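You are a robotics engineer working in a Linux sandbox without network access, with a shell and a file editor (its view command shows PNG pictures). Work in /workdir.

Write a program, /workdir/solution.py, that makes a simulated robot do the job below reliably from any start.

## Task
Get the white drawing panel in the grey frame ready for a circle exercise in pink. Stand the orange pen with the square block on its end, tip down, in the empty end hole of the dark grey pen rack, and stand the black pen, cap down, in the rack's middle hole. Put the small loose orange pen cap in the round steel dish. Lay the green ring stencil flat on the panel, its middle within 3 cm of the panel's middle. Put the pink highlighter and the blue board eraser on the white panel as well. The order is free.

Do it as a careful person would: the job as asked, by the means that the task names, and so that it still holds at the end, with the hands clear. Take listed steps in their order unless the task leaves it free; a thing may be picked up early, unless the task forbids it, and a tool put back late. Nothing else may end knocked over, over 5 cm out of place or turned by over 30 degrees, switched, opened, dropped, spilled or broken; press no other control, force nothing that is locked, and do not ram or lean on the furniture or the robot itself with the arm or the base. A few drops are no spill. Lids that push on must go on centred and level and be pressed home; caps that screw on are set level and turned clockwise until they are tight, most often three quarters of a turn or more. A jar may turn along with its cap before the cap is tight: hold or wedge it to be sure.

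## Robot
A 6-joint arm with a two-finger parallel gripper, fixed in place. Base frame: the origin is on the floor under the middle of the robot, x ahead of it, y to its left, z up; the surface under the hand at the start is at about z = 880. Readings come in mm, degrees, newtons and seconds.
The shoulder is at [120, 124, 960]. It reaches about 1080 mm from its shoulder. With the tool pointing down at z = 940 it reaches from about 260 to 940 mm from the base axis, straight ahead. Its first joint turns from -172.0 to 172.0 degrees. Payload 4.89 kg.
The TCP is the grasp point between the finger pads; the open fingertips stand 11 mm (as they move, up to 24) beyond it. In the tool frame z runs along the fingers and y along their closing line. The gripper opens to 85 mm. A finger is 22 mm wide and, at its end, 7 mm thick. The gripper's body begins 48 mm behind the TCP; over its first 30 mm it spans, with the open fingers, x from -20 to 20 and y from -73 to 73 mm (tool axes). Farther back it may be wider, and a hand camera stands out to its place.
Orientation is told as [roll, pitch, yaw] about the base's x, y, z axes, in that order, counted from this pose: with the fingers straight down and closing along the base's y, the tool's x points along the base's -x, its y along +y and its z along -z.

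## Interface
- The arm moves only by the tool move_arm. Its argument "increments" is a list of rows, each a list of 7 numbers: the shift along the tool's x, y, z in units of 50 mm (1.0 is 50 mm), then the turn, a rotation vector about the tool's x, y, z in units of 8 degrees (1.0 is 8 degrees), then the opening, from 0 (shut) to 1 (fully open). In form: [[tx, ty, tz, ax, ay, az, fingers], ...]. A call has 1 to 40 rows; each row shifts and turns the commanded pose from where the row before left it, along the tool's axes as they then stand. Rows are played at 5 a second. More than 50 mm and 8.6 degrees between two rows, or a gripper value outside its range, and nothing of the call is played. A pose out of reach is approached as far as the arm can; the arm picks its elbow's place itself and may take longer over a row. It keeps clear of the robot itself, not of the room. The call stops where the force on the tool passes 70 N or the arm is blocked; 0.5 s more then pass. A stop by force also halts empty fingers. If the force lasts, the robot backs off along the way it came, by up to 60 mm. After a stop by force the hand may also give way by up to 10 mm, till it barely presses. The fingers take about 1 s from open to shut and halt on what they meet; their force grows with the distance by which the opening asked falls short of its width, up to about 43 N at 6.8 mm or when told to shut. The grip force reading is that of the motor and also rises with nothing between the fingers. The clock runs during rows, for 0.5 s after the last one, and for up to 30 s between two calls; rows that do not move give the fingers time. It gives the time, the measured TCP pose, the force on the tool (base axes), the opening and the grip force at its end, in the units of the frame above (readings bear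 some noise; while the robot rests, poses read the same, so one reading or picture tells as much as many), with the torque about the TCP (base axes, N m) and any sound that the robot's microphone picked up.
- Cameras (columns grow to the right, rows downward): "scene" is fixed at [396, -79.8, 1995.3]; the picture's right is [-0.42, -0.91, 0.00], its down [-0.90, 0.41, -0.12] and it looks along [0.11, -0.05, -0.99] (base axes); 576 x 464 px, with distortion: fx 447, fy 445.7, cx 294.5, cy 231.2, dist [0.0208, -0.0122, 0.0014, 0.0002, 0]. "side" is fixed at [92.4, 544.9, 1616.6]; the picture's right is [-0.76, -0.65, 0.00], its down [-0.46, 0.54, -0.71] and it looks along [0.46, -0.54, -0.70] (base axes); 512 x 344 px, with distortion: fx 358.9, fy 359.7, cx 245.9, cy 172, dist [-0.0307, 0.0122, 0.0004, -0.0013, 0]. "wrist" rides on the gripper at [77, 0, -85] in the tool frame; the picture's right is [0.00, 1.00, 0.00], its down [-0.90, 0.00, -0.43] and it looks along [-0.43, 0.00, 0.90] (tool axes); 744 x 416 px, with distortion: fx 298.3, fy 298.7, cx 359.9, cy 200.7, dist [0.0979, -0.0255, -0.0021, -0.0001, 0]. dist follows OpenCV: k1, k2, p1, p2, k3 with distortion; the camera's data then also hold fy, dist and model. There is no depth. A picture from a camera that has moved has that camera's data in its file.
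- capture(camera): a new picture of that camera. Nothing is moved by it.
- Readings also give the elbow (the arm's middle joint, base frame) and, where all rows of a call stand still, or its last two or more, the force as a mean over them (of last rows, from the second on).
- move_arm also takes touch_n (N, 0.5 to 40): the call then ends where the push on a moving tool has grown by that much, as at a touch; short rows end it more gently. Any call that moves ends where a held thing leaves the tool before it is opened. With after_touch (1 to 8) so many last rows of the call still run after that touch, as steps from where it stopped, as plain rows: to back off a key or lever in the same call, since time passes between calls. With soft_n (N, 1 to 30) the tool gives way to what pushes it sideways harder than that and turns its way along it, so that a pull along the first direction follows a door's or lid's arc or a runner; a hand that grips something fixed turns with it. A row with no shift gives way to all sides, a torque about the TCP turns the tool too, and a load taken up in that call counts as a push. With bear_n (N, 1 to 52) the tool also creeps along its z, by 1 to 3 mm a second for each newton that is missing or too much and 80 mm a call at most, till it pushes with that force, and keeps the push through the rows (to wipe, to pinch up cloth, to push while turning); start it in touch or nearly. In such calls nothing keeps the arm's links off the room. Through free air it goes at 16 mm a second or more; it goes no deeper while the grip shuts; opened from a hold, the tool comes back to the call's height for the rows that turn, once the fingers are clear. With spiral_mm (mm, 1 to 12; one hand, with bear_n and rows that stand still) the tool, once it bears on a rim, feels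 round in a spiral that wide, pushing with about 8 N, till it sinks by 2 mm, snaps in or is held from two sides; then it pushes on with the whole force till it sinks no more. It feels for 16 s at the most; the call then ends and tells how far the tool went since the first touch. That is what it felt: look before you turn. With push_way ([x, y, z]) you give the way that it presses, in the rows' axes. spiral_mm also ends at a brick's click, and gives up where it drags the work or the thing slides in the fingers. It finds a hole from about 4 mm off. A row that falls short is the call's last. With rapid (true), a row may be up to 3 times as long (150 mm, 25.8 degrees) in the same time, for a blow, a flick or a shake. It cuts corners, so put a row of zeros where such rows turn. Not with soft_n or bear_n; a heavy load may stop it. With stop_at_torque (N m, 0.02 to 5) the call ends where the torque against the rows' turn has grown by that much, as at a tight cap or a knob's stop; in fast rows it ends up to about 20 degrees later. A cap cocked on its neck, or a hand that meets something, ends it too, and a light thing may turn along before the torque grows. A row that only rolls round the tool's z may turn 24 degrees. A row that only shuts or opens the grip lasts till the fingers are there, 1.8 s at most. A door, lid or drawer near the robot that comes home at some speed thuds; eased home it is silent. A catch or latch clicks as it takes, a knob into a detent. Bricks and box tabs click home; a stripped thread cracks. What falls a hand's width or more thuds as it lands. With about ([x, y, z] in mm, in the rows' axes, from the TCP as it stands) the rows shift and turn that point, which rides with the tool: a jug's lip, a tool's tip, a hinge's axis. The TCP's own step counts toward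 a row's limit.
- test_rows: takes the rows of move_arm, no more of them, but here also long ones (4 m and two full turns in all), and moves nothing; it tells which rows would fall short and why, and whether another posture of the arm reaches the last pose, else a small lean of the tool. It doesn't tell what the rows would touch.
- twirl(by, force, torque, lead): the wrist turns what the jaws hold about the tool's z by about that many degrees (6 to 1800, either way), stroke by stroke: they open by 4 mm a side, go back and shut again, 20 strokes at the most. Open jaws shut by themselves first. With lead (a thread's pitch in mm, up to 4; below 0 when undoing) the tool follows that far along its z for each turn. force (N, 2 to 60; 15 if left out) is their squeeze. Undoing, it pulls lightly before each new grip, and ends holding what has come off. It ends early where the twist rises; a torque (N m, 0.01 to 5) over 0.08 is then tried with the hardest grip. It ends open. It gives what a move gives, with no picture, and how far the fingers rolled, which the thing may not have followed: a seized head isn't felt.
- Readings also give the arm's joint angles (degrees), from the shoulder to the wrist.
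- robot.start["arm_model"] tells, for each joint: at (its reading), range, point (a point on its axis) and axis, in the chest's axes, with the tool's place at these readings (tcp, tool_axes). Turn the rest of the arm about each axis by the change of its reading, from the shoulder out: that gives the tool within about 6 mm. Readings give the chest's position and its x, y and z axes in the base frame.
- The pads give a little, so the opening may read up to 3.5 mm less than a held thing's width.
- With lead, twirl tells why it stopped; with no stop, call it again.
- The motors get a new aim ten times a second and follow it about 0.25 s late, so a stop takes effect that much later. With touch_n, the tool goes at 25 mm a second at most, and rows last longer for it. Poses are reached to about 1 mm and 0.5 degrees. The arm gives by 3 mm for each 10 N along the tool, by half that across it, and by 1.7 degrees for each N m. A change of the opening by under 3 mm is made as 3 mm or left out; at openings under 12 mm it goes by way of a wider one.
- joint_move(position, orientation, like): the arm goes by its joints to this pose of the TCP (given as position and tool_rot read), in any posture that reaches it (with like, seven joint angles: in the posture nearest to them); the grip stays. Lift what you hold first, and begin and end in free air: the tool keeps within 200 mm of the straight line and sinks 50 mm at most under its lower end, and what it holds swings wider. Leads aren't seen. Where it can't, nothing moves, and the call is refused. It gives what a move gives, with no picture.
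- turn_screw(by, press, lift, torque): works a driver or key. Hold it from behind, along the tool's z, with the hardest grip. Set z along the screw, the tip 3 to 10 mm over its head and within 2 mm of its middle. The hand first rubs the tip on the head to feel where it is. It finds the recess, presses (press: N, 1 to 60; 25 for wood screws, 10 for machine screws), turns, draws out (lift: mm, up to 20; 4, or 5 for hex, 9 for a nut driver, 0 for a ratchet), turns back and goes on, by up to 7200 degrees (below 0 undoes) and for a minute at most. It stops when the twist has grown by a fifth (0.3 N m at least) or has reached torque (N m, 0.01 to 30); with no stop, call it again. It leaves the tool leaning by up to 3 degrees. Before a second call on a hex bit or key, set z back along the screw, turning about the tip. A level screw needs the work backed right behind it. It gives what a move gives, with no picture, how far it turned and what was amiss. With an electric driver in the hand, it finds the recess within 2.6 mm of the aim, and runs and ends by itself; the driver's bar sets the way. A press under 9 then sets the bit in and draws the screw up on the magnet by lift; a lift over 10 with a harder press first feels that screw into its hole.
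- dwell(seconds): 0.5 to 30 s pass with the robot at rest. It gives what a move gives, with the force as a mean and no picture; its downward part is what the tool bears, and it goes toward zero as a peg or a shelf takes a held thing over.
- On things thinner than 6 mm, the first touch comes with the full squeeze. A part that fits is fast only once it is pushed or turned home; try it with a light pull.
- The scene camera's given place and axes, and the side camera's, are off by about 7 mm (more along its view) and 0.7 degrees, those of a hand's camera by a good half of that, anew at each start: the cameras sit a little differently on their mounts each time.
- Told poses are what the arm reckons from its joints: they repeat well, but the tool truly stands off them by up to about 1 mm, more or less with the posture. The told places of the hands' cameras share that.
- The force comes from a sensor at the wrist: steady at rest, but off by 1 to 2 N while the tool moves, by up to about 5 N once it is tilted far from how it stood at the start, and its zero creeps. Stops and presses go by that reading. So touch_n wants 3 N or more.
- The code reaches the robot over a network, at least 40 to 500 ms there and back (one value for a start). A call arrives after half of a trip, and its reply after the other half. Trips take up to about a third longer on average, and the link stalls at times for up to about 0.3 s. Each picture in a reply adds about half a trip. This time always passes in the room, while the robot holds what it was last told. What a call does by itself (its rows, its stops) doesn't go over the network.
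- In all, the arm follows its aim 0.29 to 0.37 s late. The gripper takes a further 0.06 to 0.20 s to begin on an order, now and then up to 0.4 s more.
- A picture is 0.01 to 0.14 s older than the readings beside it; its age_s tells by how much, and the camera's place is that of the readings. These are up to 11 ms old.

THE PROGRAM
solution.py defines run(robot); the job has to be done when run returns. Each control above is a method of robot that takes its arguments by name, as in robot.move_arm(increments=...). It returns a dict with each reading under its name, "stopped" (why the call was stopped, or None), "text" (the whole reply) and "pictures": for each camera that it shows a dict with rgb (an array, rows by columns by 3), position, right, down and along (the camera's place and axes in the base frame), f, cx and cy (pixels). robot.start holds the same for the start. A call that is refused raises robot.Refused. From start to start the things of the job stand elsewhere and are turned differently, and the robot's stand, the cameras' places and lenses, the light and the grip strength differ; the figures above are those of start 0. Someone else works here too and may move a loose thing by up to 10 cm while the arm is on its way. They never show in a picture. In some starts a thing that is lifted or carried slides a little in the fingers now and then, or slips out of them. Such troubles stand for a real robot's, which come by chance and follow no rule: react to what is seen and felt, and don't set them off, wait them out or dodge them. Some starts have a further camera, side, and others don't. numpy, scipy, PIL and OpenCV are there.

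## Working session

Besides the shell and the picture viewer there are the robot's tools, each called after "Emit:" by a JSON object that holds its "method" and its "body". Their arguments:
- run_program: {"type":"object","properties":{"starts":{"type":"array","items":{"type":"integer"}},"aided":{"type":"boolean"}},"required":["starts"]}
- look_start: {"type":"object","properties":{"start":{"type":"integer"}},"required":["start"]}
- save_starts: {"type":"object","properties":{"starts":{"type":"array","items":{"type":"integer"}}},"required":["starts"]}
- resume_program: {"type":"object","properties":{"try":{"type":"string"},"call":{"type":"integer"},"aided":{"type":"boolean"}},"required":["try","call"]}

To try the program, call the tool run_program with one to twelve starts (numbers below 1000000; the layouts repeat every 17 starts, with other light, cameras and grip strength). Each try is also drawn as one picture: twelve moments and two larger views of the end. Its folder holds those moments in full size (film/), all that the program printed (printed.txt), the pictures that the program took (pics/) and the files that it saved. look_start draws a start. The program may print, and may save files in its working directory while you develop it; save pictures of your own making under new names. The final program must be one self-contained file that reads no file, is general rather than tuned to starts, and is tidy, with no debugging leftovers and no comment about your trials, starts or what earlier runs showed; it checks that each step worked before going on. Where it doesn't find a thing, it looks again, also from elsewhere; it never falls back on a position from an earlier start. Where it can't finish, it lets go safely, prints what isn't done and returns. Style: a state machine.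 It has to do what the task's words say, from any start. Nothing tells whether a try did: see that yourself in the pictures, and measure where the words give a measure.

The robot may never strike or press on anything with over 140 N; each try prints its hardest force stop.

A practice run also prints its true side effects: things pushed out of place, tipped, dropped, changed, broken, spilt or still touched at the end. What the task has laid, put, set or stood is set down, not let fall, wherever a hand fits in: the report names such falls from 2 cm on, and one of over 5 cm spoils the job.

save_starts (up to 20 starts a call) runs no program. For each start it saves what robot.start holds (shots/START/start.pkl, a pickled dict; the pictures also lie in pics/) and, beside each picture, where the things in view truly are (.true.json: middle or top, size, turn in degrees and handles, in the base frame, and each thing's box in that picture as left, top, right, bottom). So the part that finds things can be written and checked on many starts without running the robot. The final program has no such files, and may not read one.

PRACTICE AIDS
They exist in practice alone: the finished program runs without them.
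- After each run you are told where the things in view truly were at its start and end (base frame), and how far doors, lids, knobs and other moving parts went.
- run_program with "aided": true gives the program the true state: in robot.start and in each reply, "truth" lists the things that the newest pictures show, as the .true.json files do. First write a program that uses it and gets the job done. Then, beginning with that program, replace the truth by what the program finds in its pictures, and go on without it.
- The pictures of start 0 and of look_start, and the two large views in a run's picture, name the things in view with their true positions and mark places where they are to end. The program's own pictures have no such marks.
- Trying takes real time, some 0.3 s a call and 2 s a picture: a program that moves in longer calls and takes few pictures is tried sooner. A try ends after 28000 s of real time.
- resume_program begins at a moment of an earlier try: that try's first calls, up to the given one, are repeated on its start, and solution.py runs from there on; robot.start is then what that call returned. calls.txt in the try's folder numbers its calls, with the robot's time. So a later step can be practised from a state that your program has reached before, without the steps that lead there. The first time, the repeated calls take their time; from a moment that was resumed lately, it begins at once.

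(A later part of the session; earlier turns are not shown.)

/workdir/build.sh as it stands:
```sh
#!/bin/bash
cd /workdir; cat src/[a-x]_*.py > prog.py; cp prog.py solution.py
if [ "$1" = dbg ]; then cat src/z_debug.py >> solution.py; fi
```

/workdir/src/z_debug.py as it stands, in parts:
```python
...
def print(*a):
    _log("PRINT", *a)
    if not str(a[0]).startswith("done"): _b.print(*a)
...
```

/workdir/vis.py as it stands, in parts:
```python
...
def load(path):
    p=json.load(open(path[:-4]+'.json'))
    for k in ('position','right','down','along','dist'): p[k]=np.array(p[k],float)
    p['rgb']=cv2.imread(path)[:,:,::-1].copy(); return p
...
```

```bash
cd /workdir && cat src/f_plan.py
```

```text
# --------------------------------------------------------------------------
# Where to look from, how to hold a thing and where to take it
# --------------------------------------------------------------------------


@dataclass
class Handling:
    """width: between the pads.  opening: on the way down.  spots: where the pads go, in the
    thing's frame.  gaps: left under the fingertips.  lift: how high it is carried.
    squeeze: the opening that is asked for to hold it.
    """

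    width: float
    opening: float
    spots: tuple
    gaps: tuple
    lift: float = 36.0
    squeeze: float = 0.0


HANDLING = {
    "cap": Handling(12.0, 36.0, ((0, 0),), (1.5, 7.5), squeeze=7.0),
    "black pen": Handling(11.2, 30.0, ((0, 0), (17, 0), (-17, 0)), (0.0,)),
    "orange pen": Handling(25.0, 42.0, ((56, 0),), (2.0, 7.5)),
    "eraser": Handling(44.0, 66.0, ((0, 0), (22, 0), (-22, 0)), (5.0, 12.0)),
    "highlighter": Handling(17.0, 36.0, ((0, 0), (20, 0), (-20, 0)), (1.5, 5.0)),
    "ring": Handling(72.0, 82.0, ((0, 0),), (0.0,), lift=17.0, squeeze=68.0),
}
HOLE_OF = {"black pen": 0, "orange pen": 2}
UPENDING_SPOT = {"black pen": (17, 0), "orange pen": (56, 0)}
HOVER, DESCENT, WITHDRAWAL = 105.0, 36.0, 95.0
HIGH_OVER_HOLE, LOW_OVER_HOLE = 42.0, 14.0


@dataclass
class Grip:
    """The tool's pose at the thing, and the thing's pose in the tool once it is held."""

    tool: Pose
    held: Pose
    gap: float
    upends: bool

    @property
    def hover(self):
        return self.tool @ Pose(-HOVER * Z, np.eye(3))


@dataclass
class Delivery:
    """The thing's pose at the end, and the tool's poses on the way to over there."""

    goal: Pose
    way: tuple

    @property
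    def upright(self):
        return self.goal.axes[2, 0] > 0.9


def leaning(yaw, pitch=0.0, roll=0.0):
    """The tool's axes; with no lean the camera trails when the tool moves along the yaw."""
    return turn(Z, yaw) @ turn(X, roll) @ turn(Y, pitch) @ TOOL_DOWN


def outward(point):
    return bearing(point - SHOULDER)


def angle_between(first, second):
    return length(turn_vector(first.axes.T @ second.axes))


class Planner:
    def __init__(self, bench, mount):
        self.bench = bench
        self.mount = mount

    def room(self, opening, sideways, above, without=(), load=()):
        shape = np.vstack([hand_shape(opening), *[(*point, 0.0) for point in load]])
        return Room(self.bench.obstacles(without), self.bench.height, shape, sideways, above)

    def travel(self, start, goal):
        """The poses of an empty hand on its way, or None."""
        move = Move(start, goal)
        stations = move.search(self.room(FULL_OPENING, 20.0, 12.0), self.bench.height + np.array([220, 320]), 0.0)
        return None if stations is None else move.way(stations)

    def viewpoints(self, point, distance, tilt, swing):
        """Tool poses from which the wrist camera sees a point, the nearest to the wish first."""
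        room = self.room(FULL_OPENING, 24.0, 16.0)
        ray = self.mount((0.0, -0.15 * distance, distance))
        squint = np.degrees(np.arccos(self.mount.axes[2, 2]))
        changes = itertools.product((0, 25, -25, 50, -50, 85, -85), (0, 12, -15, 25), (0, 60, 120))
        for turned, tilted, raised in sorted(changes, key=lambda change: np.abs(change) @ (1, 3, 0.8)):
            axes = leaning(outward(point) + swing + turned, -squint - tilt - tilted)
            pose = Pose(point - axes @ ray + raised * Z, axes)
            if room.fits(pose):
                yield pose

    def grips(self, name, sighting, upends, tool):
        """The grips that can be reached, the easiest from the tool's present pose first."""
        handling, pose = HANDLING[name], sighting.pose
        facing = outward(pose.at)
        if upends:
            options = itertools.product([pose.yaw], [45], [0], [UPENDING_SPOT[name]], handling.gaps)
        else:
            yaws = [pose.yaw, pose.yaw + 180] if sighting.model.period else facing + np.arange(-150, 151, 30)
            rolls = (0,) if name in ("ring", "cap") else (0, 10, -10, 20, -20)
            options = itertools.product(yaws, (0, 12, -12, 24, -24, 36, -36), rolls, handling.spots, handling.gaps)

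        def effort(option):
            yaw, pitch, roll, spot, gap = option
            turned = angle_between(tool, Pose(tool.at, leaning(yaw, pitch, roll)))
            return abs(pitch) + 2.5 * abs(roll) + 0.8 * abs(spot[0]) + gap + (abs(wrap(yaw - facing)) + turned) / 8

        near, far = self.room(handling.opening, 4.0, 0.5, [name]), self.room(FULL_OPENING, 22.0, 14.0)
        for yaw, pitch, roll, spot, gap in sorted(options, key=effort):
            thing = pose if sighting.model.period else Pose(pose.at, turn(Z, yaw))
            axes, centre = leaning(yaw, pitch, roll), thing((*spot, 0.0))
            lowest = min((fingertips(opening) @ axes[2]).min() for opening in (handling.opening, handling.width))
            floor = self.bench.surface(centre) + gap
            grasp = Pose(centre + axes[:, 2] * (floor - lowest - centre[2]) / axes[2, 2], axes)
            squared = Pose(thing.at, turn(turn(Z, yaw) @ X, roll) @ thing.axes)
            grip = Grip(grasp, grasp.inverse() @ squared, gap, upends)
            if near.fits(grasp, grasp.shifted(DESCENT * Z), grasp.shifted(70 * Z)) and far.fits(grip.hover):
                yield grip

    def goals(self, name, model):
        """The poses in which a thing may end, each with a cost."""
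        bench, panel, yaws = self.bench, self.bench.pose("panel"), range(0, 360, 15)
        if name in HOLE_OF:
            hole, across = bench.hole(HOLE_OF[name]), bench.pose("rack").yaw + 90
            middle = hole + (model.half[0] - HOLE_DEPTH) * Z
            return [(Pose(middle, turn(Z, across + yaw) @ turn(Y, -90)), 2 * abs(wrap(2 * yaw))) for yaw in yaws]
        if name in ("cap", "ring"):
            x, y, _ = bench.pose("dish" if name == "cap" else "panel").at
            return [(bench.resting(model, x, y, panel.yaw + yaw), 0) for yaw in yaws]
        usual = 90.0 if name == "eraser" else -90.0
        return [(bench.resting(model, *panel((0, y, 0))[:2], panel.yaw + yaw), abs(y - usual))
                for y in (90, -90, 100, -100, 80, -80) for yaw in (0, 180)]

    def resting_places(self, name, model, near):
        """Free places at the front of the bench, each with a cost; a pen can be upended from there."""
        obstacles, places = self.bench.obstacles([name]), []
        for x, y in itertools.product((-340, -300), range(-650, 300, 50)):
            point = self.bench.pose("panel")((x, y, 0))
            pose = self.bench.resting(model, point[0], point[1], outward(point))
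            if distances(pose(hull(model)), obstacles).min() < 45:
                continue
            if name not in HOLE_OF or any(self.grips(name, Sighting(model, pose), True, pose)):
                places.append((pose, length(point - near)))
        return places

    def delivery(self, name, model, tool, held, goals):
        """A low way from the tool's pose to over one of the goals, or None."""
        handling, floor = HANDLING[name], self.bench.height
        carrying = self.room(handling.width, 12.0, 4.0, [name], held(hull(model)))
        releasing = self.room(handling.width + 12, 3.0, 0.5, [name])

        def effort(option):
            end = option[0] @ held.inverse()
            return option[1] + 0.3 * abs(Move(tool, end).swing) + abs(wrap(end.yaw + 180 - outward(end.at))) * 0.5

        tried = 0
        for goal, _ in sorted(goals, key=effort):
            end, upright = goal @ held.inverse(), goal.axes[2, 0] > 0.9
            foot = held(-model.half[0] * X if upright else -model.half[2] * Z)
            height = floor + handling.lift
            arrival = floor + RACK_TOP + HIGH_OVER_HOLE if upright else \
                floor + DISH_TOP + 9 if name == "cap" else height
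            over = end.shifted((arrival - end(foot)[2]) * Z)
            if not (releasing.fits(end, end @ Pose(-WITHDRAWAL * Z, np.eye(3)))
                    and carrying.fits(over, over if upright else end.shifted(12 * Z))):
                continue
            lifted = tool.shifted(max(height - tool(foot)[2], 0.0) * Z)
            move = Move(lifted, over, foot)
            stations = move.search(carrying, height + np.array([0, 13, 25, 140]), 0.06)
            if stations is not None:
                return Delivery(goal, move.way([(*tool(foot), 0, 0), *stations]))
            tried += 1
            if tried == 2:
                break
        return None

    def transfer(self, name, tool):
        """A grip and a delivery.  A pen that can't be upended where it lies is first laid elsewhere."""
        sighting = self.bench.seen[name]
        model = sighting.model
        for upends in (True, False) if name in HOLE_OF else (False,):
            if name in HOLE_OF and not upends:
                goals = self.resting_places(name, model, sighting.pose.at)
            else:
                goals = self.goals(name, model)
            for grip in itertools.islice(self.grips(name, sighting, upends, tool), 8):
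                delivery = self.delivery(name, model, grip.tool, grip.held, goals)
                if delivery:
                    return grip, delivery
        raise Setback("there is no clear way to move it")
```

```bash
cd /workdir && cat src/g_job.py src/z_debug.py
```

```text
# --------------------------------------------------------------------------
# The job
# --------------------------------------------------------------------------

TASKS = {
    "cap": "put the orange pen cap in the dish",
    "black pen": "stand the black pen in the rack's middle hole",
    "orange pen": "stand the orange pen in the rack's end hole",
    "eraser": "put the eraser on the panel",
    "highlighter": "put the highlighter on the panel",
    "ring": "lay the ring stencil in the middle of the panel",
}
MOST_TRIES = 9


class State(Enum):
    SURVEY = auto()
    CALIBRATE = auto()
    CHOOSE = auto()
    FIND = auto()
    APPROACH = auto()
    GRASP = auto()
    CARRY = auto()
    INSERT = auto()
    SET_DOWN = auto()
    RELEASE = auto()
    RECOVER = auto()
    FINISH = auto()
    DONE = auto()


class Job:
    """Each state has a method of its name, which gives the next state or raises a Setback."""

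    def __init__(self, robot):
        self.arm, self.bench = Arm(robot), Bench()
        self.scene = View(robot.start["pictures"]["scene"])
        self.planner = Planner(self.bench, self.arm.tool.inverse() @ View(robot.start["pictures"]["wrist"]).told)
        self.ready = False
        self.name = "bench"
        self.waiting, self.done, self.tries = list(TASKS), set(), Counter()
        self.handled = False
        self.grip = self.delivery = self.held = None

    def run(self):
        state = State.SURVEY
        while state is not State.DONE:
            try:
                state = getattr(self, state.name.lower())()
            except (Setback, self.arm.robot.Refused) as setback:
                print(f"{self.name}, {state.name.lower()}: {setback}")
                self.tries[self.name] += 1
                hopeless = self.tries[self.name] > MOST_TRIES + 4
                state = State.DONE if hopeless or state is State.FINISH else State.RECOVER
        for name, task in TASKS.items():
            print("done:" if name in self.done else "NOT done:", task)

    # ---- States

    def survey(self):
        """Gets a first idea of the bench from the scene camera."""
        for side in (1, -1):
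            self.step_aside(side)
            view = self.arm.look("scene")
            for name in MODELS:
                found = self.bench.search(view, name, self.scene_middle(), 850.0)
                if found and name not in self.bench.seen:
                    self.bench.note(name, found[0])
            if "panel" in self.bench.seen and "rack" in self.bench.seen:
                return State.CALIBRATE
        raise Setback("the panel and the rack are not both in sight")

    def calibrate(self):
        """Finds how the wrist camera sits, then the exact places of panel and rack."""
        middle = (self.bench.pose("panel").at + self.bench.pose("rack").at) / 2
        views = [self.look_at(middle, *wish) for wish in
                 [(330, 0, 70), (330, -18, 0), (330, 0, -70), (330, 35, 0), (470, 0, 0)]]
        calibration = calibrate_mount(views, middle)
        if calibration is None:
            raise Setback("too few marks were seen on the bench")
        self.arm.mount_error = self.arm.mount_error @ calibration[0]
        self.bench.height = calibration[1]
        self.locate("panel")
        self.bench.orient_rack(self.locate("rack"))
        self.ready = True
        return State.CHOOSE

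    def choose(self):
        """Goes through the tasks until a whole round finds nothing to do."""
        if not self.waiting and self.handled:
            self.waiting, self.handled = list(TASKS), False
        self.waiting = [name for name in self.waiting if self.tries[name] <= MOST_TRIES]
        if not self.waiting:
            return State.FINISH
        self.name = self.waiting.pop(0)
        return State.FIND

    def find(self):
        """Finds the thing and sees whether it is where it belongs."""
        self.done.discard(self.name)
        if not self.stands_in_rack():
            self.locate(self.name)
        if self.bench.in_place(self.name):
            self.done.add(self.name)
            return State.CHOOSE
        if self.tries[self.name] >= MOST_TRIES:
            return State.CHOOSE
        return State.APPROACH

    def approach(self):
        """Hovers over the thing, and follows it if it is no longer where it was."""
        if self.name == "cap" or self.name in HOLE_OF:
            self.locate("dish" if self.name == "cap" else "rack")
        self.grip, self.delivery = self.planner.transfer(self.name, self.arm.tool)
        for _ in range(4):
            self.travel(self.grip.hover)
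            if not self.bench.notice(self.arm.look(), self.name, self.bench.pose(self.name).at, 130.0):
                raise Setback("it is not where it was")
            self.grip, self.delivery = self.planner.transfer(self.name, self.arm.tool)
            hover, tool = self.grip.hover, self.arm.tool
            if length(hover.at - tool.at) < 20 and angle_between(hover, tool) < 10:
                return State.GRASP
        raise Setback("it keeps moving")

    def grasp(self):
        arm, grip, handling = self.arm, self.grip, HANDLING[self.name]
        self.handled = True
        self.tries[self.name] += 1
        arm.set_opening(handling.opening)
        arm.go(grip.tool.shifted(DESCENT * Z))
        spare = grip.tool(fingertips(handling.opening))[:, 2].min() - self.bench.surface(grip.tool.at)
        touched = arm.lower(DESCENT + (spare + 6.0 if grip.gap < 3.0 else 0.0))
        if touched and arm.tool.at[2] > grip.tool.at[2] - spare + 4.0:
            raise Setback("the fingers met something on their way down")
        if touched and grip.gap:
            arm.go(arm.tool.shifted(spare * Z))
        arm.set_opening(handling.squeeze)
        self.held = grip.held
        self.check_hold()
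        return State.CARRY

    def carry(self):
        self.arm.follow(*self.delivery.way)
        self.check_hold()
        if self.name == "cap":
            self.follow_dish()
        return State.INSERT if self.delivery.upright else State.SET_DOWN

    def insert(self):
        """Sees how the pen sits in the fingers and where the hole is, then feels the pen in."""
        hole, model = self.bench.hole(HOLE_OF[self.name]), self.bench.seen[self.name].model
        ahead = turn(Z, bearing(self.arm.tool.axes[:, 2])) @ X
        for nudge in (0, 0, 3, -3, 6, -6):
            self.hold_over(hole, HIGH_OVER_HOLE)
            self.held = fit_held(self.arm.look(), model, self.arm.tool, self.held)
            self.hold_over(hole, LOW_OVER_HOLE)
            hole = fit_hole(self.arm.look(), hole)
            self.hold_over(hole + nudge * ahead, LOW_OVER_HOLE)
            touched = self.arm.lower(LOW_OVER_HOLE + HOLE_DEPTH + 8)
            self.check_hold()
            depth = hole[2] - (self.arm.tool @ self.held)(-model.half[0] * X)[2]
            if depth > HOLE_DEPTH - (15 if touched else 0):
                return State.RELEASE
            self.arm.go(self.arm.tool.shifted((max(depth, 0) + LOW_OVER_HOLE) * Z))
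        raise Setback("the pen does not go into its hole")

    def set_down(self):
        end = self.delivery.goal @ self.held.inverse()
        self.arm.lower(self.arm.tool.at[2] - end.at[2] + 8.0)
        if self.arm.tool.at[2] > end.at[2] + 20.0:
            self.arm.go(self.arm.tool.shifted(15 * Z))
            raise Setback("something is in its place")
        return State.RELEASE

    def release(self):
        self.bench.seen[self.name].pose = self.arm.tool @ self.held
        self.let_go()
        return State.FIND

    def recover(self):
        """Lays down what is still held, and brings the hand into free air."""
        if self.held is not None:
            self.arm.play([np.zeros(6)] * 2)
            sighting = self.bench.seen[self.name]
            sighting.pose = self.arm.tool @ self.held
            if self.holding() and self.tries[self.name] <= MOST_TRIES + 1:
                places = self.planner.resting_places(self.name, sighting.model, sighting.pose.at)
                self.delivery = self.planner.delivery(self.name, sighting.model, self.arm.tool, self.held, places)
                if self.delivery:
                    return State.CARRY
            if self.holding():
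                self.arm.lower(120.0)
            sighting.pose = self.bench.resting(sighting.model, *sighting.pose.at[:2], sighting.pose.yaw)
            self.let_go()
        elif self.arm.tool.at[2] < self.bench.height + 100:
            self.let_go()
        if not self.ready:
            return State.SURVEY if self.tries[self.name] < 4 else State.DONE
        return State.FIND if self.tries[self.name] <= MOST_TRIES else State.CHOOSE

    def finish(self):
        """Brings the hand clear of everything."""
        self.step_aside(0)
        return State.DONE

    # ---- Looking

    def scene_middle(self):
        camera = self.scene.camera
        return camera((0, 0, (self.bench.height - camera.at[2]) / camera.axes[2, 2]))

    def look_at(self, point, distance=320.0, tilt=0.0, swing=0.0):
        for pose in itertools.islice(self.planner.viewpoints(point, distance, tilt, swing), 4):
            way = self.planner.travel(self.arm.tool, pose)
            if way:
                self.arm.follow(*way)
                return self.arm.look()
        raise Setback("there is no clear way to look there")

    def places_to_search(self, name):
        """Where it was last, where the scene camera sees its like, then all over the bench."""
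        if name in self.bench.seen:
            last = self.bench.pose(name).at_height(self.bench.height).at
            yield last, 320.0, 0.0, 0.0
            yield last, 380.0, 20.0, 60.0
        self.step_aside(1)
        for sighting in self.bench.search(self.arm.look("scene"), name, self.scene_middle(), 850.0)[:2]:
            yield sighting.pose.at, 320.0, 0.0, 0.0
        for x, y in [(-300, 200), (-300, -150), (-300, -550), (20, -500), (20, -100)]:
            yield self.bench.pose("panel")((x, y, 0)), 460.0, 10.0, 0.0

    def locate(self, name):
        """Finds a thing in the middle of a close view, and gives that view."""
        for point, distance, tilt, swing in self.places_to_search(name):
            for _ in range(3):
                view = self.look_at(point, distance, tilt, swing)
                if not self.bench.notice(view, name, point, 0.7 * distance):
                    break
                if distance < 400 and length((self.bench.pose(name).at - point)[:2]) < 70:
                    self.bench.refresh(view, name)
                    return view
                point, distance = self.bench.pose(name).at, min(distance, 380.0)
        self.bench.seen.pop(name, None) if name in TASKS else None
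        self.tries[self.name] += 3
        raise Setback(f"the {name} is not to be seen")

    def stands_in_rack(self):
        """Looks into the rack for a pen that was last seen close to its hole."""
        if self.name not in HOLE_OF or self.name not in self.bench.seen:
            return False
        hole, sighting = self.bench.hole(HOLE_OF[self.name]), self.bench.seen[self.name]
        if length((sighting.pose.at - hole)[:2]) > 40:
            return False
        standing = fit_standing(self.look_at(hole + 30 * Z, 250.0, 50.0), sighting.model, hole)
        sighting.pose = standing or self.bench.resting(sighting.model, hole[0], hole[1], 0.0)
        return standing is not None

    def follow_dish(self):
        """Makes sure that the dish is still under the cap."""
        before = self.bench.pose("dish").at
        if length((self.delivery.goal.at - before)[:2]) > 10:
            return
        if not self.bench.notice(self.arm.look(), "dish", before, 130.0):
            raise Setback("the dish is not where it was")
        if length(self.bench.pose("dish").at - before) > 15:
            raise Setback("the dish has been moved")

    # ---- Moving and holding

    def travel(self, goal):
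        way = self.planner.travel(self.arm.tool, goal)
        if not way:
            raise Setback("there is no clear way there")
        self.arm.follow(*way)

    def step_aside(self, side):
        """Draws the arm in and swings it out of the scene camera's view; side 0 only draws it in."""
        here, ahead = outward(self.arm.tool.at), outward(self.scene_middle())
        there = ahead + 70 * side * np.copysign(1, wrap(here - ahead)) if side else here
        for index, yaw in enumerate(np.linspace(here, there, 1 + int(abs(there - here) / 45 + 0.99))):
            pose = Pose(SHOULDER + turn(Z, yaw) @ (360.0, 0.0, 280.0), leaning(yaw))
            self.travel(pose) if index == 0 else self.arm.go(pose)

    def holding(self):
        handling = HANDLING[self.name]
        return abs(self.arm.opening - handling.width) < 4.5 and self.arm.opening > handling.squeeze + 2.0

    def check_hold(self):
        if not self.holding():
            raise Setback(f"the fingers are {self.arm.opening:.0f} mm apart")

    def hold_over(self, point, height):
        """Holds the pen upright with its tip over a point."""
        pen = self.arm.tool @ self.held
        hinge = np.degrees(np.cross(pen.axes[:, 0], Z))
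        axes = pen.axes if length(hinge) < 1.2 else turn(hinge, 1.0) @ pen.axes
        middle = point + height * Z + self.bench.seen[self.name].model.half[0] * axes[:, 0]
        self.arm.go(Pose(middle, axes) @ self.held.inverse())

    def let_go(self):
        """Opens a little, draws the hand back along the fingers and opens it wide."""
        self.held = None
        self.arm.set_opening(min(max(self.arm.opening + 12.0, 24.0), FULL_OPENING))
        self.arm.go(self.arm.tool @ Pose(-WITHDRAWAL * Z, np.eye(3)))
        self.arm.set_opening(FULL_OPENING)


def run(robot):
    Job(robot).run()


# ---- debugging wrapper (not part of the final program)
import time as _time, builtins as _b
_LOG = open("log.txt", "w")
_T = {"truth": [], "job": None, "n": 0}
np.set_printoptions(precision=1, suppress=True, linewidth=200)
def _log(*a):
    _LOG.write(" ".join(map(str, a)) + "\n"); _LOG.flush()
def print(*a):
    _log("PRINT", *a)
    if not str(a[0]).startswith("done"): _b.print(*a)
def _wrap(owner, name, after):
    old = getattr(owner, name) if not isinstance(owner, dict) else owner[name]
    def new(*a, **k):
        t = _time.process_time()
        try: r = old(*a, **k)
        except Setback as e:
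            after(e, _time.process_time() - t, *a, **k); raise
        after(r, _time.process_time() - t, *a, **k); return r
    if isinstance(owner, dict): owner[name] = new
    else: setattr(owner, name, new)
def _play(r, t, arm, steps, **o):
    d = arm.reading
    _log(f"    mv t={d['time']} n={len(steps)} {'touch ' if o else ''}{d['position']} {d['tool_rot']} F{d['contact_force']} o={d['opening']}/{arm.asked:.0f} g={d['grasp_force']}", d["stopped"] or "", d.get("sound", "") or "")
_wrap(Arm, "play", _play)
def _look(r, t, arm, camera="wrist"):
    _T["truth"] = arm.reading.get("truth", []); _T["n"] += 1; r.n = _T["n"]
    _log(f"   PIC {_T['n']} {camera} t={arm.reading['time']}")
_wrap(Arm, "look", _look)
_N = {"eraser": "board eraser", "ring": "circle stencil", "highlighter": "highlighter", "dish": "steel parts dish", "black pen": "worn pen", "rack": "pen rack", "orange pen": "pen", "cap": "pen cap", "panel": "drawing frame"}
def _err(name, pose):
    at = pose((4, 0, 0)) if name == "black pen" else pose.at
    c = [np.array(t["centre"]) - at for t in _T["truth"] if t["name"] == _N[name] and "centre" in t]
    return f"true-est {min(c, key=length)}" if c else ""
def _search(r, t, bench, view, name, middle, radius):
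    _log(f"     search {name} r={radius:.0f} {t:.1f}s", [(round(float(s.fit), 2), s.pose.at.round().tolist(), round(s.pose.yaw)) for s in r[:3]], _err(name, r[0].pose) if r else "")
_wrap(Bench, "search", _search)
_wrap(globals(), "calibrate_mount", lambda r, t, *a: _log("   calib", r and (r[0].at, turn_vector(r[0].axes) * 10, r[1]), f"{t:.1f}s"))
def _held(r, t, view, model, tool, held):
    if isinstance(r, Exception): return
    tip = -model.half[0] * X
    _log("   held: tip moved (world)", (tool @ r)(tip) - (tool @ held)(tip), "turn", turn_vector(held.axes.T @ r.axes), "fit", np.array(outline_fit(view, model, tool @ r, 3)) * 100, _err(_T["job"].name, tool @ r), f"{t:.1f}s")
_wrap(globals(), "fit_held", _held)
_wrap(globals(), "fit_hole", lambda r, t, view, hole: _log("   hole", r, "" if isinstance(r, Exception) else (r - hole, round(outline_fit(view, HOLE, Pose(r, np.eye(3)), 3)[0], 2))))
_old_fit = fit_outline
def fit_outline(view, model, place, scales, stiffness=0.0):
    r = _old_fit(view, model, place, scales, stiffness)
    if stiffness: _log(f"      fit {r.fit:.2f}")
    return r
_wrap(globals(), "fit_standing", lambda r, t, *a: _log("   standing", r and r.axes[:, 0] * 100))
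_wrap(Planner, "transfer", lambda r, t, *a: _log(f"   plan {t:.1f}s", "" if isinstance(r, Exception) else (r[0].tool.at, r[0].tool.axes[:, 2] * 100, r[0].gap, "goal", r[1].goal.at, len(r[1].way[0]))))
for _s in State:
    if _s is not State.DONE:
        def _mk(n, old):
            def new(job):
                _T["job"] = job; _log(n.upper(), job.name); return old(job)
            return new
        setattr(Job, _s.name.lower(), _mk(_s.name, getattr(Job, _s.name.lower())))
```

```bash
cd /workdir && ./build.sh dbg && python -c "import ast;ast.parse(open('solution.py').read())" && ls runs
```

```text
002_start0
003_start0
004_start0
005_start0
008_start0
009_start0
```

Emit:
{"method": "run_program", "body": {"starts": [1,2,3,6], "aided": true}}

```text
start 1: the program ran to its end; ended at 12 s after 8 calls; force stops 0; side effects: none; picture: runs/010_start1/film.png
truly, at the start (base frame, mm): pen middle [809.0, 117.0, 894.0], turned 107.0 degrees; pen rack first hole top [540.0, -216.0, 886.0], turned -90.0 degrees; worn pen middle [432.0, -72.0, 886.0], turned -90.0 degrees; pen rack third hole top [540.0, -300.0, 886.0], turned -90.0 degrees; pen cap middle [540.0, 19.0, 893.0], turned -90.0 degrees; steel parts dish middle [555.0, 199.0, 901.0], turned -93.0 degrees; circle stencil middle [504.0, -662.0, 881.0], turned -152.0 degrees; white drawing panel top [798.0, 24.0, 885.0], turned -90.0 degrees; highlighter middle [736.0, -252.0, 888.0], turned -63.0 degrees; board eraser middle [936.0, -243.0, 894.0], turned -41.0 degrees; pen middle [540.0, -384.0, 961.0], turned -93.0 degrees; pen middle [540.0, -342.0, 961.0], turned -88.0 degrees; pen middle [540.0, -258.0, 961.0], turned -86.0 degrees; pen rack middle [540.0, -300.0, 914.0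], turned -90.0 degrees; light knob middle [354.0, -370.0, 785.0], turned to 90.0 degrees (shut 0.0, open 90.0); main switch middle [356.0, -270.0, 785.0], turned to 90.0 degrees (shut 0.0, open 90.0)
truly, at the end (base frame, mm): pen middle [809.0, 117.0, 894.0], turned 107.0 degrees; pen rack first hole top [540.0, -216.0, 886.0], turned -90.0 degrees; worn pen middle [432.0, -72.0, 886.0], turned -90.0 degrees; pen rack third hole top [540.0, -300.0, 886.0], turned -90.0 degrees; pen cap middle [540.0, 19.0, 893.0], turned -90.0 degrees; steel parts dish middle [555.0, 199.0, 901.0], turned -93.0 degrees; circle stencil middle [504.0, -662.0, 881.0], turned -152.0 degrees; white drawing panel top [798.0, 24.0, 885.0], turned -90.0 degrees; highlighter middle [736.0, -252.0, 888.0], turned -63.0 degrees; board eraser middle [936.0, -243.0, 894.0], turned -41.0 degrees
truly, parts that move: light knob turns from 0 (shut) to 90 (open) degrees: 90 at the start, 90 to 90 on the way, 90 at the end; main switch turns from 0 (shut) to 90 (open) degrees: 90 at the start, 90 to 90 on the way, 90 at the end
bench, survey: the arm fell short of a pose
bench, survey: the arm fell short of a pose
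bench, survey: the arm fell short of a pose
bench, survey: the arm fell short of a pose
NOT done: put the orange pen cap in the dish
NOT done: stand the black pen in the rack's middle hole
NOT done: stand the orange pen in the rack's end hole
NOT done: put the eraser on the panel
NOT done: put the highlighter on the panel
NOT done: lay the ring stencil in the middle of the panel

start 2: the program ran to its end; ended at 435 s after 161 calls; force stops 0; side effects: none; picture: runs/010_start2/film.png
truly, at the start (base frame, mm): pen middle [859.0, 167.0, 894.0], turned 107.0 degrees; pen rack first hole top [590.0, -166.0, 886.0], turned -90.0 degrees; worn pen middle [482.0, -22.0, 886.0], turned -90.0 degrees; pen rack third hole top [590.0, -250.0, 886.0], turned -90.0 degrees; pen cap middle [590.0, 69.0, 893.0], turned -90.0 degrees; steel parts dish middle [491.0, 251.0, 901.0], turned 4.0 degrees; circle stencil middle [544.0, -630.0, 881.0], turned 70.0 degrees; white drawing panel top [848.0, 74.0, 885.0], turned -90.0 degrees; highlighter middle [859.0, -160.0, 888.0], turned 14.0 degrees; board eraser middle [875.0, -318.0, 894.0], turned -29.0 degrees; pen cap middle [419.0, -23.0, 885.0], turned -90.0 degrees
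truly, at the end (base frame, mm): pen middle [591.0, -169.0, 954.0], turned 91.0 degrees; worn pen middle [588.0, -249.0, 961.0], turned -68.0 degrees; pen rack third hole top [590.0, -250.0, 886.0], turned -90.0 degrees; pen cap middle [487.0, 249.0, 907.0], turned -67.0 degrees; steel parts dish middle [491.0, 251.0, 901.0], turned 4.0 degrees; circle stencil middle [850.0, 74.0, 886.0], turned 123.0 degrees; white drawing panel top [848.0, 74.0, 885.0], turned -90.0 degrees; highlighter middle [845.0, -15.0, 893.0], turned 0.0 degrees; board eraser middle [851.0, 165.0, 899.0], turned 0.0 degrees; pen middle [590.0, -208.0, 961.0], turned -86.0 degrees
truly, parts that move: main switch turns from 0 (shut) to 90 (open) degrees: 90 at the start, 90 to 90 on the way, 90 at the end; wavy front clamp lever turns from 0 (shut) to 90 (open) degrees: -0 at the start, -0 to -0 on the way, -0 at the end; wavy rear clamp lever turns from 0 (shut) to 90 (open) degrees: -0 at the start, -0 to -0 on the way, -0 at the end; spiral front clamp lever turns from 0 (shut) to 90 (open) degrees: -0 at the start, -0 to -0 on the way, -0 at the end; light knob turns from 0 (shut) to 90 (open) degrees: 90 at the start, 90 to 90 on the way, 90 at the end; pen drawer slides from 0 (shut) to 400 (open) mm: 0 at the start, 0 to 0 on the way, 0 at the end; spiral rear clamp lever turns from 0 (shut) to 90 (open) degrees: -0 at the start, -0 to -0 on the way, -0 at the end; wand switch slides from 0 (shut) to 8 (open) mm: 0 at the start, 0 to 0 on the way, 0 at the end
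orange pen, find: the arm fell short of a pose
orange pen, find: the arm fell short of a pose
orange pen, find: the arm fell short of a pose
orange pen, find: the arm fell short of a pose
orange pen, find: the arm fell short of a pose
orange pen, find: the arm fell short of a pose
orange pen, find: the arm fell short of a pose
orange pen, find: the arm fell short of a pose
NOT done: stand the orange pen in the rack's end hole

start 3: the program ran to its end; ended at 491 s after 216 calls; force stops 0; side effects: stencil doesn't lie flat; picture: runs/010_start3/film.png
truly, at the start (base frame, mm): pen middle [759.0, 167.0, 894.0], turned 107.0 degrees; pen rack first hole top [490.0, -166.0, 886.0], turned -90.0 degrees; worn pen middle [382.0, -22.0, 886.0], turned -90.0 degrees; pen cap middle [490.0, 69.0, 893.0], turned -90.0 degrees; steel parts dish middle [465.0, 423.0, 901.0], turned -31.0 degrees; circle stencil middle [395.0, -512.0, 881.0], turned -57.0 degrees; white drawing panel top [748.0, 74.0, 885.0], turned -90.0 degrees; highlighter middle [660.0, -239.0, 888.0], turned 177.0 degrees; board eraser middle [822.0, -196.0, 894.0], turned -47.0 degrees; wavy contour stand middle [669.0, 296.0, 1019.0], turned -135.0 degrees; wavy front clamp lever middle [640.0, 265.0, 894.0], turned to -0.0 degrees (shut 0.0, open 90.0); white drawing panel middle [748.0, 68.0, 884.0], turned -90.0 degrees; pen middle [490.0, -208.0, 961.0], turned -86.0 degrees; drawing frame middle [750.0, 75.0, 883.0], turned -90.0 degrees; pen cap middle [319.0, -23.0, 885.0], turned -90.0 degrees; wavy rear clamp lever middle [690.0, 315.0, 894.0], turned to -0.0 degrees (shut 0.0, open 90.0)
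truly, at the end (base frame, mm): pen middle [492.0, -164.0, 954.0], turned 93.0 degrees; worn pen middle [382.0, -22.0, 886.0], turned -90.0 degrees; pen cap middle [463.0, 423.0, 907.0], turned -54.0 degrees; steel parts dish middle [465.0, 423.0, 901.0], turned -31.0 degrees; circle stencil middle [476.0, -12.0, 887.0], turned -24.0 degrees; white drawing panel top [748.0, 74.0, 885.0], turned -90.0 degrees; highlighter middle [751.0, -14.0, 893.0], turned 180.0 degrees; board eraser middle [750.0, 166.0, 899.0], turned 0.0 degrees; pen middle [490.0, -208.0, 961.0], turned -86.0 degrees; pen cap middle [319.0, -23.0, 885.0], turned -90.0 degrees; pen middle [490.0, -292.0, 961.0], turned -88.0 degrees; pen rack middle [490.0, -250.0, 914.0], turned -90.0 degrees; pen middle [490.0, -334.0, 961.0], turned -93.0 degrees
truly, parts that move: wavy front clamp lever turns from 0 (shut) to 90 (open) degrees: -0 at the start, -0 to -0 on the way, -0 at the end; wavy rear clamp lever turns from 0 (shut) to 90 (open) degrees: -0 at the start, -0 to -0 on the way, -0 at the end; main switch turns from 0 (shut) to 90 (open) degrees: 90 at the start, 90 to 90 on the way, 90 at the end; light knob turns from 0 (shut) to 90 (open) degrees: 90 at the start, 90 to 90 on the way, 90 at the end; spiral front clamp lever turns from 0 (shut) to 90 (open) degrees: -0 at the start, -0 to -0 on the way, -0 at the end; reset button slides from 0 (shut) to 4 (open) mm: -0 at the start, -0 to -0 on the way, -0 at the end; pen drawer slides from 0 (shut) to 400 (open) mm: 0 at the start, 0 to 0 on the way, 0 at the end; spiral rear clamp lever turns from 0 (shut) to 90 (open) degrees: -0 at the start, -0 to -0 on the way, -0 at the end
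black pen, find: the arm fell short of a pose
black pen, find: the arm fell short of a pose
black pen, find: the arm fell short of a pose
black pen, find: the arm fell short of a pose
black pen, find: the arm fell short of a pose
black pen, find: the arm fell short of a pose
black pen, find: the arm fell short of a pose
black pen, find: the arm fell short of a pose
black pen, find: the arm fell short of a pose
black pen, find: the arm fell short of a pose
eraser, carry: stopped in row 14: the held thing left the tool; the commanded pose is now the measured one
ring, carry: stopped in row 21: the held thing left the tool; the commanded pose is now the measured one
ring, find: the arm fell short of a pose
ring, find: the arm fell short of a pose
ring, find: the arm fell short of a pose
ring, find: the arm fell short of a pose
ring, find: the arm fell short of a pose
ring, find: the arm fell short of a pose
ring, find: the arm fell short of a pose
ring, find: the arm fell short of a pose
orange pen, find: the arm fell short of a pose
orange pen, find: the arm fell short of a pose
orange pen, find: the arm fell short of a pose
orange pen, find: the arm fell short of a pose
orange pen, find: the arm fell short of a pose
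orange pen, find: the arm fell short of a pose
orange pen, find: the arm fell short of a pose
orange pen, find: the arm fell short of a pose
NOT done: stand the black pen in the rack's middle hole
NOT done: stand the orange pen in the rack's end hole
NOT done: lay the ring stencil in the middle of the panel

start 6: the program ran to its end; ended at 5 s after 4 calls; force stops 0; side effects: none; picture: runs/010_start6/film.png
truly, at the start (base frame, mm): pen middle [690.0, -525.0, 894.0], turned 62.0 degrees; pen rack first hole top [265.0, -570.0, 886.0], turned -135.0 degrees; worn pen middle [290.0, -391.0, 886.0], turned -135.0 degrees; pen cap middle [431.0, -403.0, 893.0], turned -135.0 degrees; steel parts dish middle [680.0, -193.0, 901.0], turned 44.0 degrees; circle stencil middle [57.0, -756.0, 881.0], turned 44.0 degrees; white drawing panel top [617.0, -583.0, 885.0], turned -135.0 degrees; highlighter middle [423.0, -802.0, 888.0], turned 170.0 degrees; board eraser middle [235.0, -799.0, 894.0], turned -7.0 degrees; pen middle [146.0, -689.0, 961.0], turned -138.0 degrees; pen middle [175.0, -659.0, 961.0], turned -133.0 degrees; pen middle [235.0, -600.0, 961.0], turned -131.0 degrees; pen rack middle [205.0, -629.0, 914.0], turned -135.0 degrees; light knob middle [25.0, -548.0, 785.0], turned to 90.0 degrees (shut 0.0, open 90.0)
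truly, at the end (base frame, mm): pen middle [690.0, -525.0, 894.0], turned 62.0 degrees; pen rack first hole top [265.0, -570.0, 886.0], turned -135.0 degrees; worn pen middle [290.0, -391.0, 886.0], turned -135.0 degrees; pen cap middle [431.0, -403.0, 893.0], turned -135.0 degrees; steel parts dish middle [680.0, -193.0, 901.0], turned 44.0 degrees; circle stencil middle [57.0, -756.0, 881.0], turned 44.0 degrees; white drawing panel top [617.0, -583.0, 885.0], turned -135.0 degrees; highlighter middle [423.0, -802.0, 888.0], turned 170.0 degrees; board eraser middle [235.0, -799.0, 894.0], turned -7.0 degrees; pen middle [146.0, -689.0, 961.0], turned -138.0 degrees; pen middle [175.0, -659.0, 961.0], turned -133.0 degrees; pen middle [235.0, -600.0, 961.0], turned -131.0 degrees; pen rack middle [205.0, -629.0, 914.0], turned -135.0 degrees; light knob middle [25.0, -548.0, 785.0], turned to 90.0 degrees (shut 0.0, open 90.0)
truly, parts that move: light knob turns from 0 (shut) to 90 (open) degrees: 90 at the start, 90 to 90 on the way, 90 at the end
bench, survey: the arm fell short of a pose
bench, survey: the arm fell short of a pose
bench, survey: the arm fell short of a pose
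bench, survey: the arm fell short of a pose
NOT done: put the orange pen cap in the dish
NOT done: stand the black pen in the rack's middle hole
NOT done: stand the orange pen in the rack's end hole
NOT done: put the eraser on the panel
NOT done: put the highlighter on the panel
NOT done: lay the ring stencil in the middle of the panel
```

```bash
cd /workdir && cat runs/010_start1/log.txt; cat runs/010_start6/log.txt; cat runs/010_start1/calls.txt | cut -c1-400; python - <<'E'
import pickle
for s in (0,1,2,3,6):
    d=pickle.load(open(f'shots/{s}/start.pkl','rb'))
    print(s,d['position'],d['tool_rot'],d['joint angles'] if 'joint angles' in d else list(d.keys()))
E
```

```text
SURVEY bench
    mv t=3.0 n=11 [277.4, -286.4, 1240.1] [0.0, 0.0, -52.8] F[0.0, -0.5, -0.5] o=85.1/85 g=0.1  
    mv t=4.5 n=9 [162.5, -324.1, 1239.6] [0.0, 0.0, -72.5] F[0.1, -0.2, -0.1] o=85.1/85 g=0.2  
PRINT bench, survey: the arm fell short of a pose
RECOVER bench
SURVEY bench
    mv t=6.0 n=4 [169.2, -343.3, 1240.2] [-0.2, 0.0, -72.4] F[0.0, 0.1, -0.1] o=85.1/85 g=0.0  
    mv t=6.8 n=6 [162.1, -343.8, 1240.1] [-0.1, 0.0, -73.4] F[0.2, -0.4, -0.1] o=85.1/85 g=0.1  
PRINT bench, survey: the arm fell short of a pose
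RECOVER bench
SURVEY bench
    mv t=8.3 n=4 [161.7, -345.2, 1240.2] [-0.2, 0.0, -73.4] F[0.2, 0.0, -0.1] o=85.1/85 g=0.2  
    mv t=9.2 n=6 [161.7, -345.1, 1240.2] [-0.2, 0.0, -73.4] F[0.3, 0.2, 0.2] o=85.1/85 g=0.1  
PRINT bench, survey: the arm fell short of a pose
RECOVER bench
SURVEY bench
    mv t=10.8 n=4 [161.6, -345.2, 1240.2] [0.3, 0.2, -73.9] F[0.1, -0.3, -0.1] o=85.1/85 g=0.1  
    mv t=11.7 n=6 [161.6, -345.2, 1240.2] [0.3, 0.2, -73.9] F[0.5, -0.5, -0.2] o=85.1/85 g=0.1  
PRINT bench, survey: the arm fell short of a pose
RECOVER bench
PRINT NOT done: put the orange pen cap in the dish
PRINT NOT done: stand the black pen in the rack's middle hole
PRINT NOT done: stand the orange pen in the rack's end hole
PRINT NOT done: put the eraser on the panel
PRINT NOT done: put the highlighter on the panel
PRINT NOT done: lay the ring stencil in the middle of the panel
SURVEY bench
    mv t=1.3 n=18 [-45.1, -553.5, 1223.9] [-0.1, 0.0, -2.5] F[0.1, -0.3, -0.2] o=85.1/85 g=0.1  
PRINT bench, survey: the arm fell short of a pose
RECOVER bench
SURVEY bench
    mv t=2.6 n=17 [-45.1, -553.6, 1223.8] [-0.1, 0.0, -2.5] F[0.0, -0.3, -0.3] o=85.1/85 g=0.0  
PRINT bench, survey: the arm fell short of a pose
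RECOVER bench
SURVEY bench
    mv t=3.8 n=17 [-45.1, -553.5, 1223.8] [-0.1, 0.0, -2.5] F[0.2, -0.1, -0.3] o=85.1/85 g=0.1  
PRINT bench, survey: the arm fell short of a pose
RECOVER bench
SURVEY bench
    mv t=5.0 n=17 [-45.1, -553.6, 1223.8] [-0.1, 0.0, -2.5] F[0.0, -0.1, -0.3] o=85.1/85 g=0.1  
PRINT bench, survey: the arm fell short of a pose
RECOVER bench
PRINT NOT done: put the orange pen cap in the dish
PRINT NOT done: stand the black pen in the rack's middle hole
PRINT NOT done: stand the orange pen in the rack's end hole
PRINT NOT done: put the eraser on the panel
PRINT NOT done: put the highlighter on the panel
PRINT NOT done: lay the ring stencil in the middle of the panel
1 3.0 s move_arm
2 4.5 s move_arm
3 6.0 s move_arm
4 6.8 s move_arm
5 8.3 s move_arm
6 9.2 s move_arm
7 10.8 s move_arm
8 11.7 s move_arm
0 [530.3, -76.8, 1200.1] [0.0, 0.0, 0.0] [-25.6, -4.1, 0.0, 85.5, 81.5, 90.0, -25.6]
1 [387.9, -432.3, 1165.8] [0.0, 0.0, 0.0] [-67.1, 4.7, 0.0, 81.8, 86.5, 90.0, -67.1]
2 [392.1, 183.0, 1179.6] [0.0, -0.1, 0.0] [8.2, -18.3, 0.0, 99.8, 81.7, 90.0, 8.2]
3 [524.9, 107.6, 1214.1] [0.1, 0.2, 0.1] [-3.3, -3.6, 0.0, 83.0, 79.2, 89.9, -3.4]
6 [-45.5, -558.7, 1222.8] [-0.1, 0.0, 0.0] [-114.4, 9.4, 0.0, 68.0, 77.6, 90.0, -114.4]
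```

```bash
cd /workdir && grep -n -B12 -A6 "fell short" runs/010_start2/log.txt | head -70; echo ......; grep -n -B14 -A3 "fell short" runs/010_start3/log.txt | head -60
```

```text
263-    mv t=381.8 n=12 [388.9, 191.9, 1075.9] [0.0, -25.6, 30.1] F[-0.5, 1.7, 0.6] o=84.0/85 g=0.0  
264-   PIC 38 wrist t=381.8
265-     search cap r=224 0.7s [(0.95, [486.0, 249.0, 909.0], 0), (0.95, [486.0, 249.0, 909.0], 0), (0.87, [494.0, 254.0, 901.0], 30)] true-est [ 0.6 -0.4 -1.8]
266-CHOOSE cap
267-FIND black pen
268-    mv t=388.9 n=24 [493.2, -131.8, 1021.2] [0.9, -75.6, -50.9] F[-0.7, 1.8, -2.2] o=84.0/85 g=0.1  
269-   PIC 39 wrist t=388.9
270-      fit 0.94
271-   standing [ -0.7  -0.2 100. ]
272-CHOOSE black pen
273-FIND orange pen
274-    mv t=394.7 n=6 [522.4, -43.7, 1021.4] [0.5, -75.6, -64.7] F[-0.9, 0.9, -2.1] o=84.0/85 g=0.2  
275:PRINT orange pen, find: the arm fell short of a pose
276-RECOVER orange pen
277-FIND orange pen
278-    mv t=398.6 n=4 [522.3, -43.8, 1021.4] [0.3, -75.6, -64.4] F[-1.1, 0.8, -2.1] o=84.0/85 g=0.1  
279:PRINT orange pen, find: the arm fell short of a pose
280-RECOVER orange pen
281-FIND orange pen
282-    mv t=402.5 n=4 [522.3, -43.8, 1021.4] [0.3, -75.6, -64.4] F[-1.3, 0.7, -2.2] o=84.0/85 g=0.1  
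283:PRINT orange pen, find: the arm fell short of a pose
284-RECOVER orange pen
285-FIND orange pen
286-    mv t=406.4 n=4 [522.3, -43.8, 1021.4] [0.3, -75.6, -64.4] F[-1.3, 0.6, -2.0] o=84.0/85 g=0.1  
287:PRINT orange pen, find: the arm fell short of a pose
288-RECOVER orange pen
289-FIND orange pen
290-    mv t=410.1 n=4 [522.3, -43.8, 1021.4] [0.3, -75.6, -64.4] F[-0.8, 0.8, -2.3] o=84.0/85 g=0.0  
291:PRINT orange pen, find: the arm fell short of a pose
292-RECOVER orange pen
293-FIND orange pen
294-    mv t=413.9 n=4 [522.3, -43.8, 1021.4] [0.3, -75.6, -64.4] F[-1.4, 1.1, -2.0] o=84.0/85 g=0.0  
295:PRINT orange pen, find: the arm fell short of a pose
296-RECOVER orange pen
297-FIND orange pen
298-    mv t=416.8 n=4 [522.3, -43.8, 1021.4] [0.3, -75.6, -64.4] F[-1.3, 0.7, -2.0] o=84.0/85 g=0.1  
299:PRINT orange pen, find: the arm fell short of a pose
300-RECOVER orange pen
301-FIND orange pen
302-    mv t=419.7 n=4 [522.3, -43.8, 1021.4] [0.3, -75.6, -64.4] F[-0.9, 0.7, -2.2] o=84.0/85 g=0.0  
303:PRINT orange pen, find: the arm fell short of a pose
304-RECOVER orange pen
305-CHOOSE orange pen
306-FIND eraser
307-    mv t=424.8 n=21 [741.6, 141.8, 1075.3] [0.0, -25.5, 11.7] F[-0.9, 1.2, 0.2] o=84.0/85 g=0.1  
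308-   PIC 40 wrist t=424.8
309-     search eraser r=224 0.8s [(0.98, [852.0, 166.0, 900.0], 0), (0.98, [852.0, 166.0, 900.0], 0), (0.98, [852.0, 166.0, 900.0], 0)] true-est [-0.6 -0.6 -1.3]
......
59-     search dish r=130 0.5s [(0.94, [465.0, 425.0, 882.0], 0)] true-est [ 0.1 -1.6 19.2]
60-SET_DOWN cap
61-    mv t=87.7 n=17 touch [462.5, 423.6, 918.7] [0.0, 0.0, 44.8] F[0.0, 0.2, 1.3] o=13.2/7 g=17.2 stopped in row 15: the force on the tool changed by as much as was asked; the commanded pose now lies on the row's line, as far along as the tool got 
62-RELEASE cap
63-    mv t=89.5 n=3 [462.5, 423.6, 918.7] [0.0, 0.0, 44.8] F[-0.3, 0.1, 0.9] o=25.3/25 g=0.0  
64-    mv t=91.3 n=6 [461.9, 423.5, 1014.0] [0.0, 0.0, 44.8] F[-0.2, 0.0, 0.1] o=25.3/25 g=0.0  
65-    mv t=93.4 n=3 [461.9, 423.5, 1013.9] [0.0, 0.0, 44.8] F[-0.2, 0.2, 0.1] o=85.1/85 g=0.1  
66-FIND cap
67-    mv t=95.5 n=7 [385.0, 341.5, 1076.9] [-0.3, -25.5, 46.8] F[-1.2, 0.9, 0.1] o=85.1/85 g=0.1  
68-   PIC 13 wrist t=95.5
69-     search cap r=224 0.8s [(0.96, [461.0, 423.0, 909.0], 0), (0.96, [461.0, 423.0, 909.0], 0), (0.9, [467.0, 430.0, 901.0], 46)] true-est [ 1.9 -0.4 -2.3]
70-CHOOSE cap
71-FIND black pen
72-    mv t=99.3 n=12 [286.0, 66.5, 1077.0] [0.0, -25.2, 7.6] F[0.2, 0.3, 0.1] o=85.1/85 g=0.1  
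73:PRINT black pen, find: the arm fell short of a pose
74-RECOVER black pen
75-FIND black pen
76-    mv t=100.2 n=6 [286.0, 65.4, 1077.3] [0.1, -25.2, 7.1] F[0.1, 0.5, -0.1] o=85.1/85 g=0.0  
77:PRINT black pen, find: the arm fell short of a pose
78-RECOVER black pen
79-FIND black pen
80-    mv t=101.2 n=6 [285.2, 65.0, 1077.5] [0.0, -25.1, 7.1] F[-0.6, 0.3, 0.7] o=85.1/85 g=0.0  
81:PRINT black pen, find: the arm fell short of a pose
82-RECOVER black pen
83-FIND black pen
84-    mv t=102.1 n=6 [286.5, 63.5, 1077.3] [0.1, -25.2, 6.6] F[-0.1, 0.5, 0.2] o=85.1/85 g=0.1  
85:PRINT black pen, find: the arm fell short of a pose
86-RECOVER black pen
87-FIND black pen
88-    mv t=103.1 n=6 [286.1, 62.7, 1077.3] [-0.1, -25.1, 6.7] F[-0.1, 0.7, 0.5] o=85.1/85 g=0.0  
89:PRINT black pen, find: the arm fell short of a pose
90-RECOVER black pen
91-FIND black pen
92-    mv t=104.0 n=6 [286.2, 61.9, 1077.5] [0.0, -25.1, 6.6] F[0.0, 0.3, 0.7] o=85.1/85 g=0.1  
93:PRINT black pen, find: the arm fell short of a pose
94-RECOVER black pen
95-FIND black pen
96-    mv t=104.9 n=6 [287.2, 60.7, 1077.3] [0.0, -25.2, 6.1] F[-0.8, 0.4, 0.1] o=85.1/85 g=0.2  
97:PRINT black pen, find: the arm fell short of a pose
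98-RECOVER black pen
99-FIND black pen
100-    mv t=105.8 n=6 [286.9, 59.8, 1077.3] [0.0, -25.1, 6.1] F[-0.4, 0.5, 0.3] o=85.1/85 g=0.2  
101:PRINT black pen, find: the arm fell short of a pose
102-RECOVER black pen
103-FIND black pen
104-    mv t=106.7 n=6 [287.6, 58.6, 1077.2] [0.0, -25.1, 6.1] F[-0.2, 0.0, 0.7] o=85.1/85 g=0.0  
105:PRINT black pen, find: the arm fell short of a pose
106-RECOVER black pen
107-FIND black pen
108-    mv t=107.6 n=6 [287.5, 57.8, 1077.4] [0.0, -25.1, 5.6] F[-0.2, 0.5, 0.2] o=85.1/85 g=0.1  
109:PRINT black pen, find: the arm fell short of a pose
110-RECOVER black pen
111-CHOOSE black pen
112-FIND orange pen
--
287-    mv t=328.2 n=3 [548.5, 16.3, 1009.5] [-0.3, 0.2, -13.1] F[-0.4, 0.3, 0.7] o=85.1/85 g=0.0  
288-FIND ring
289-    mv t=330.7 n=9 [435.9, 12.7, 1077.0] [0.0, -25.6, 1.7] F[-0.1, 0.8, -0.1] o=85.1/85 g=0.1  
290-   PIC 34 wrist t=330.7
291-     search ring r=224 0.3s [(0.7, [480.0, -10.0, 883.0], 0)] true-est [-4.3 -1.9  4.2]
```

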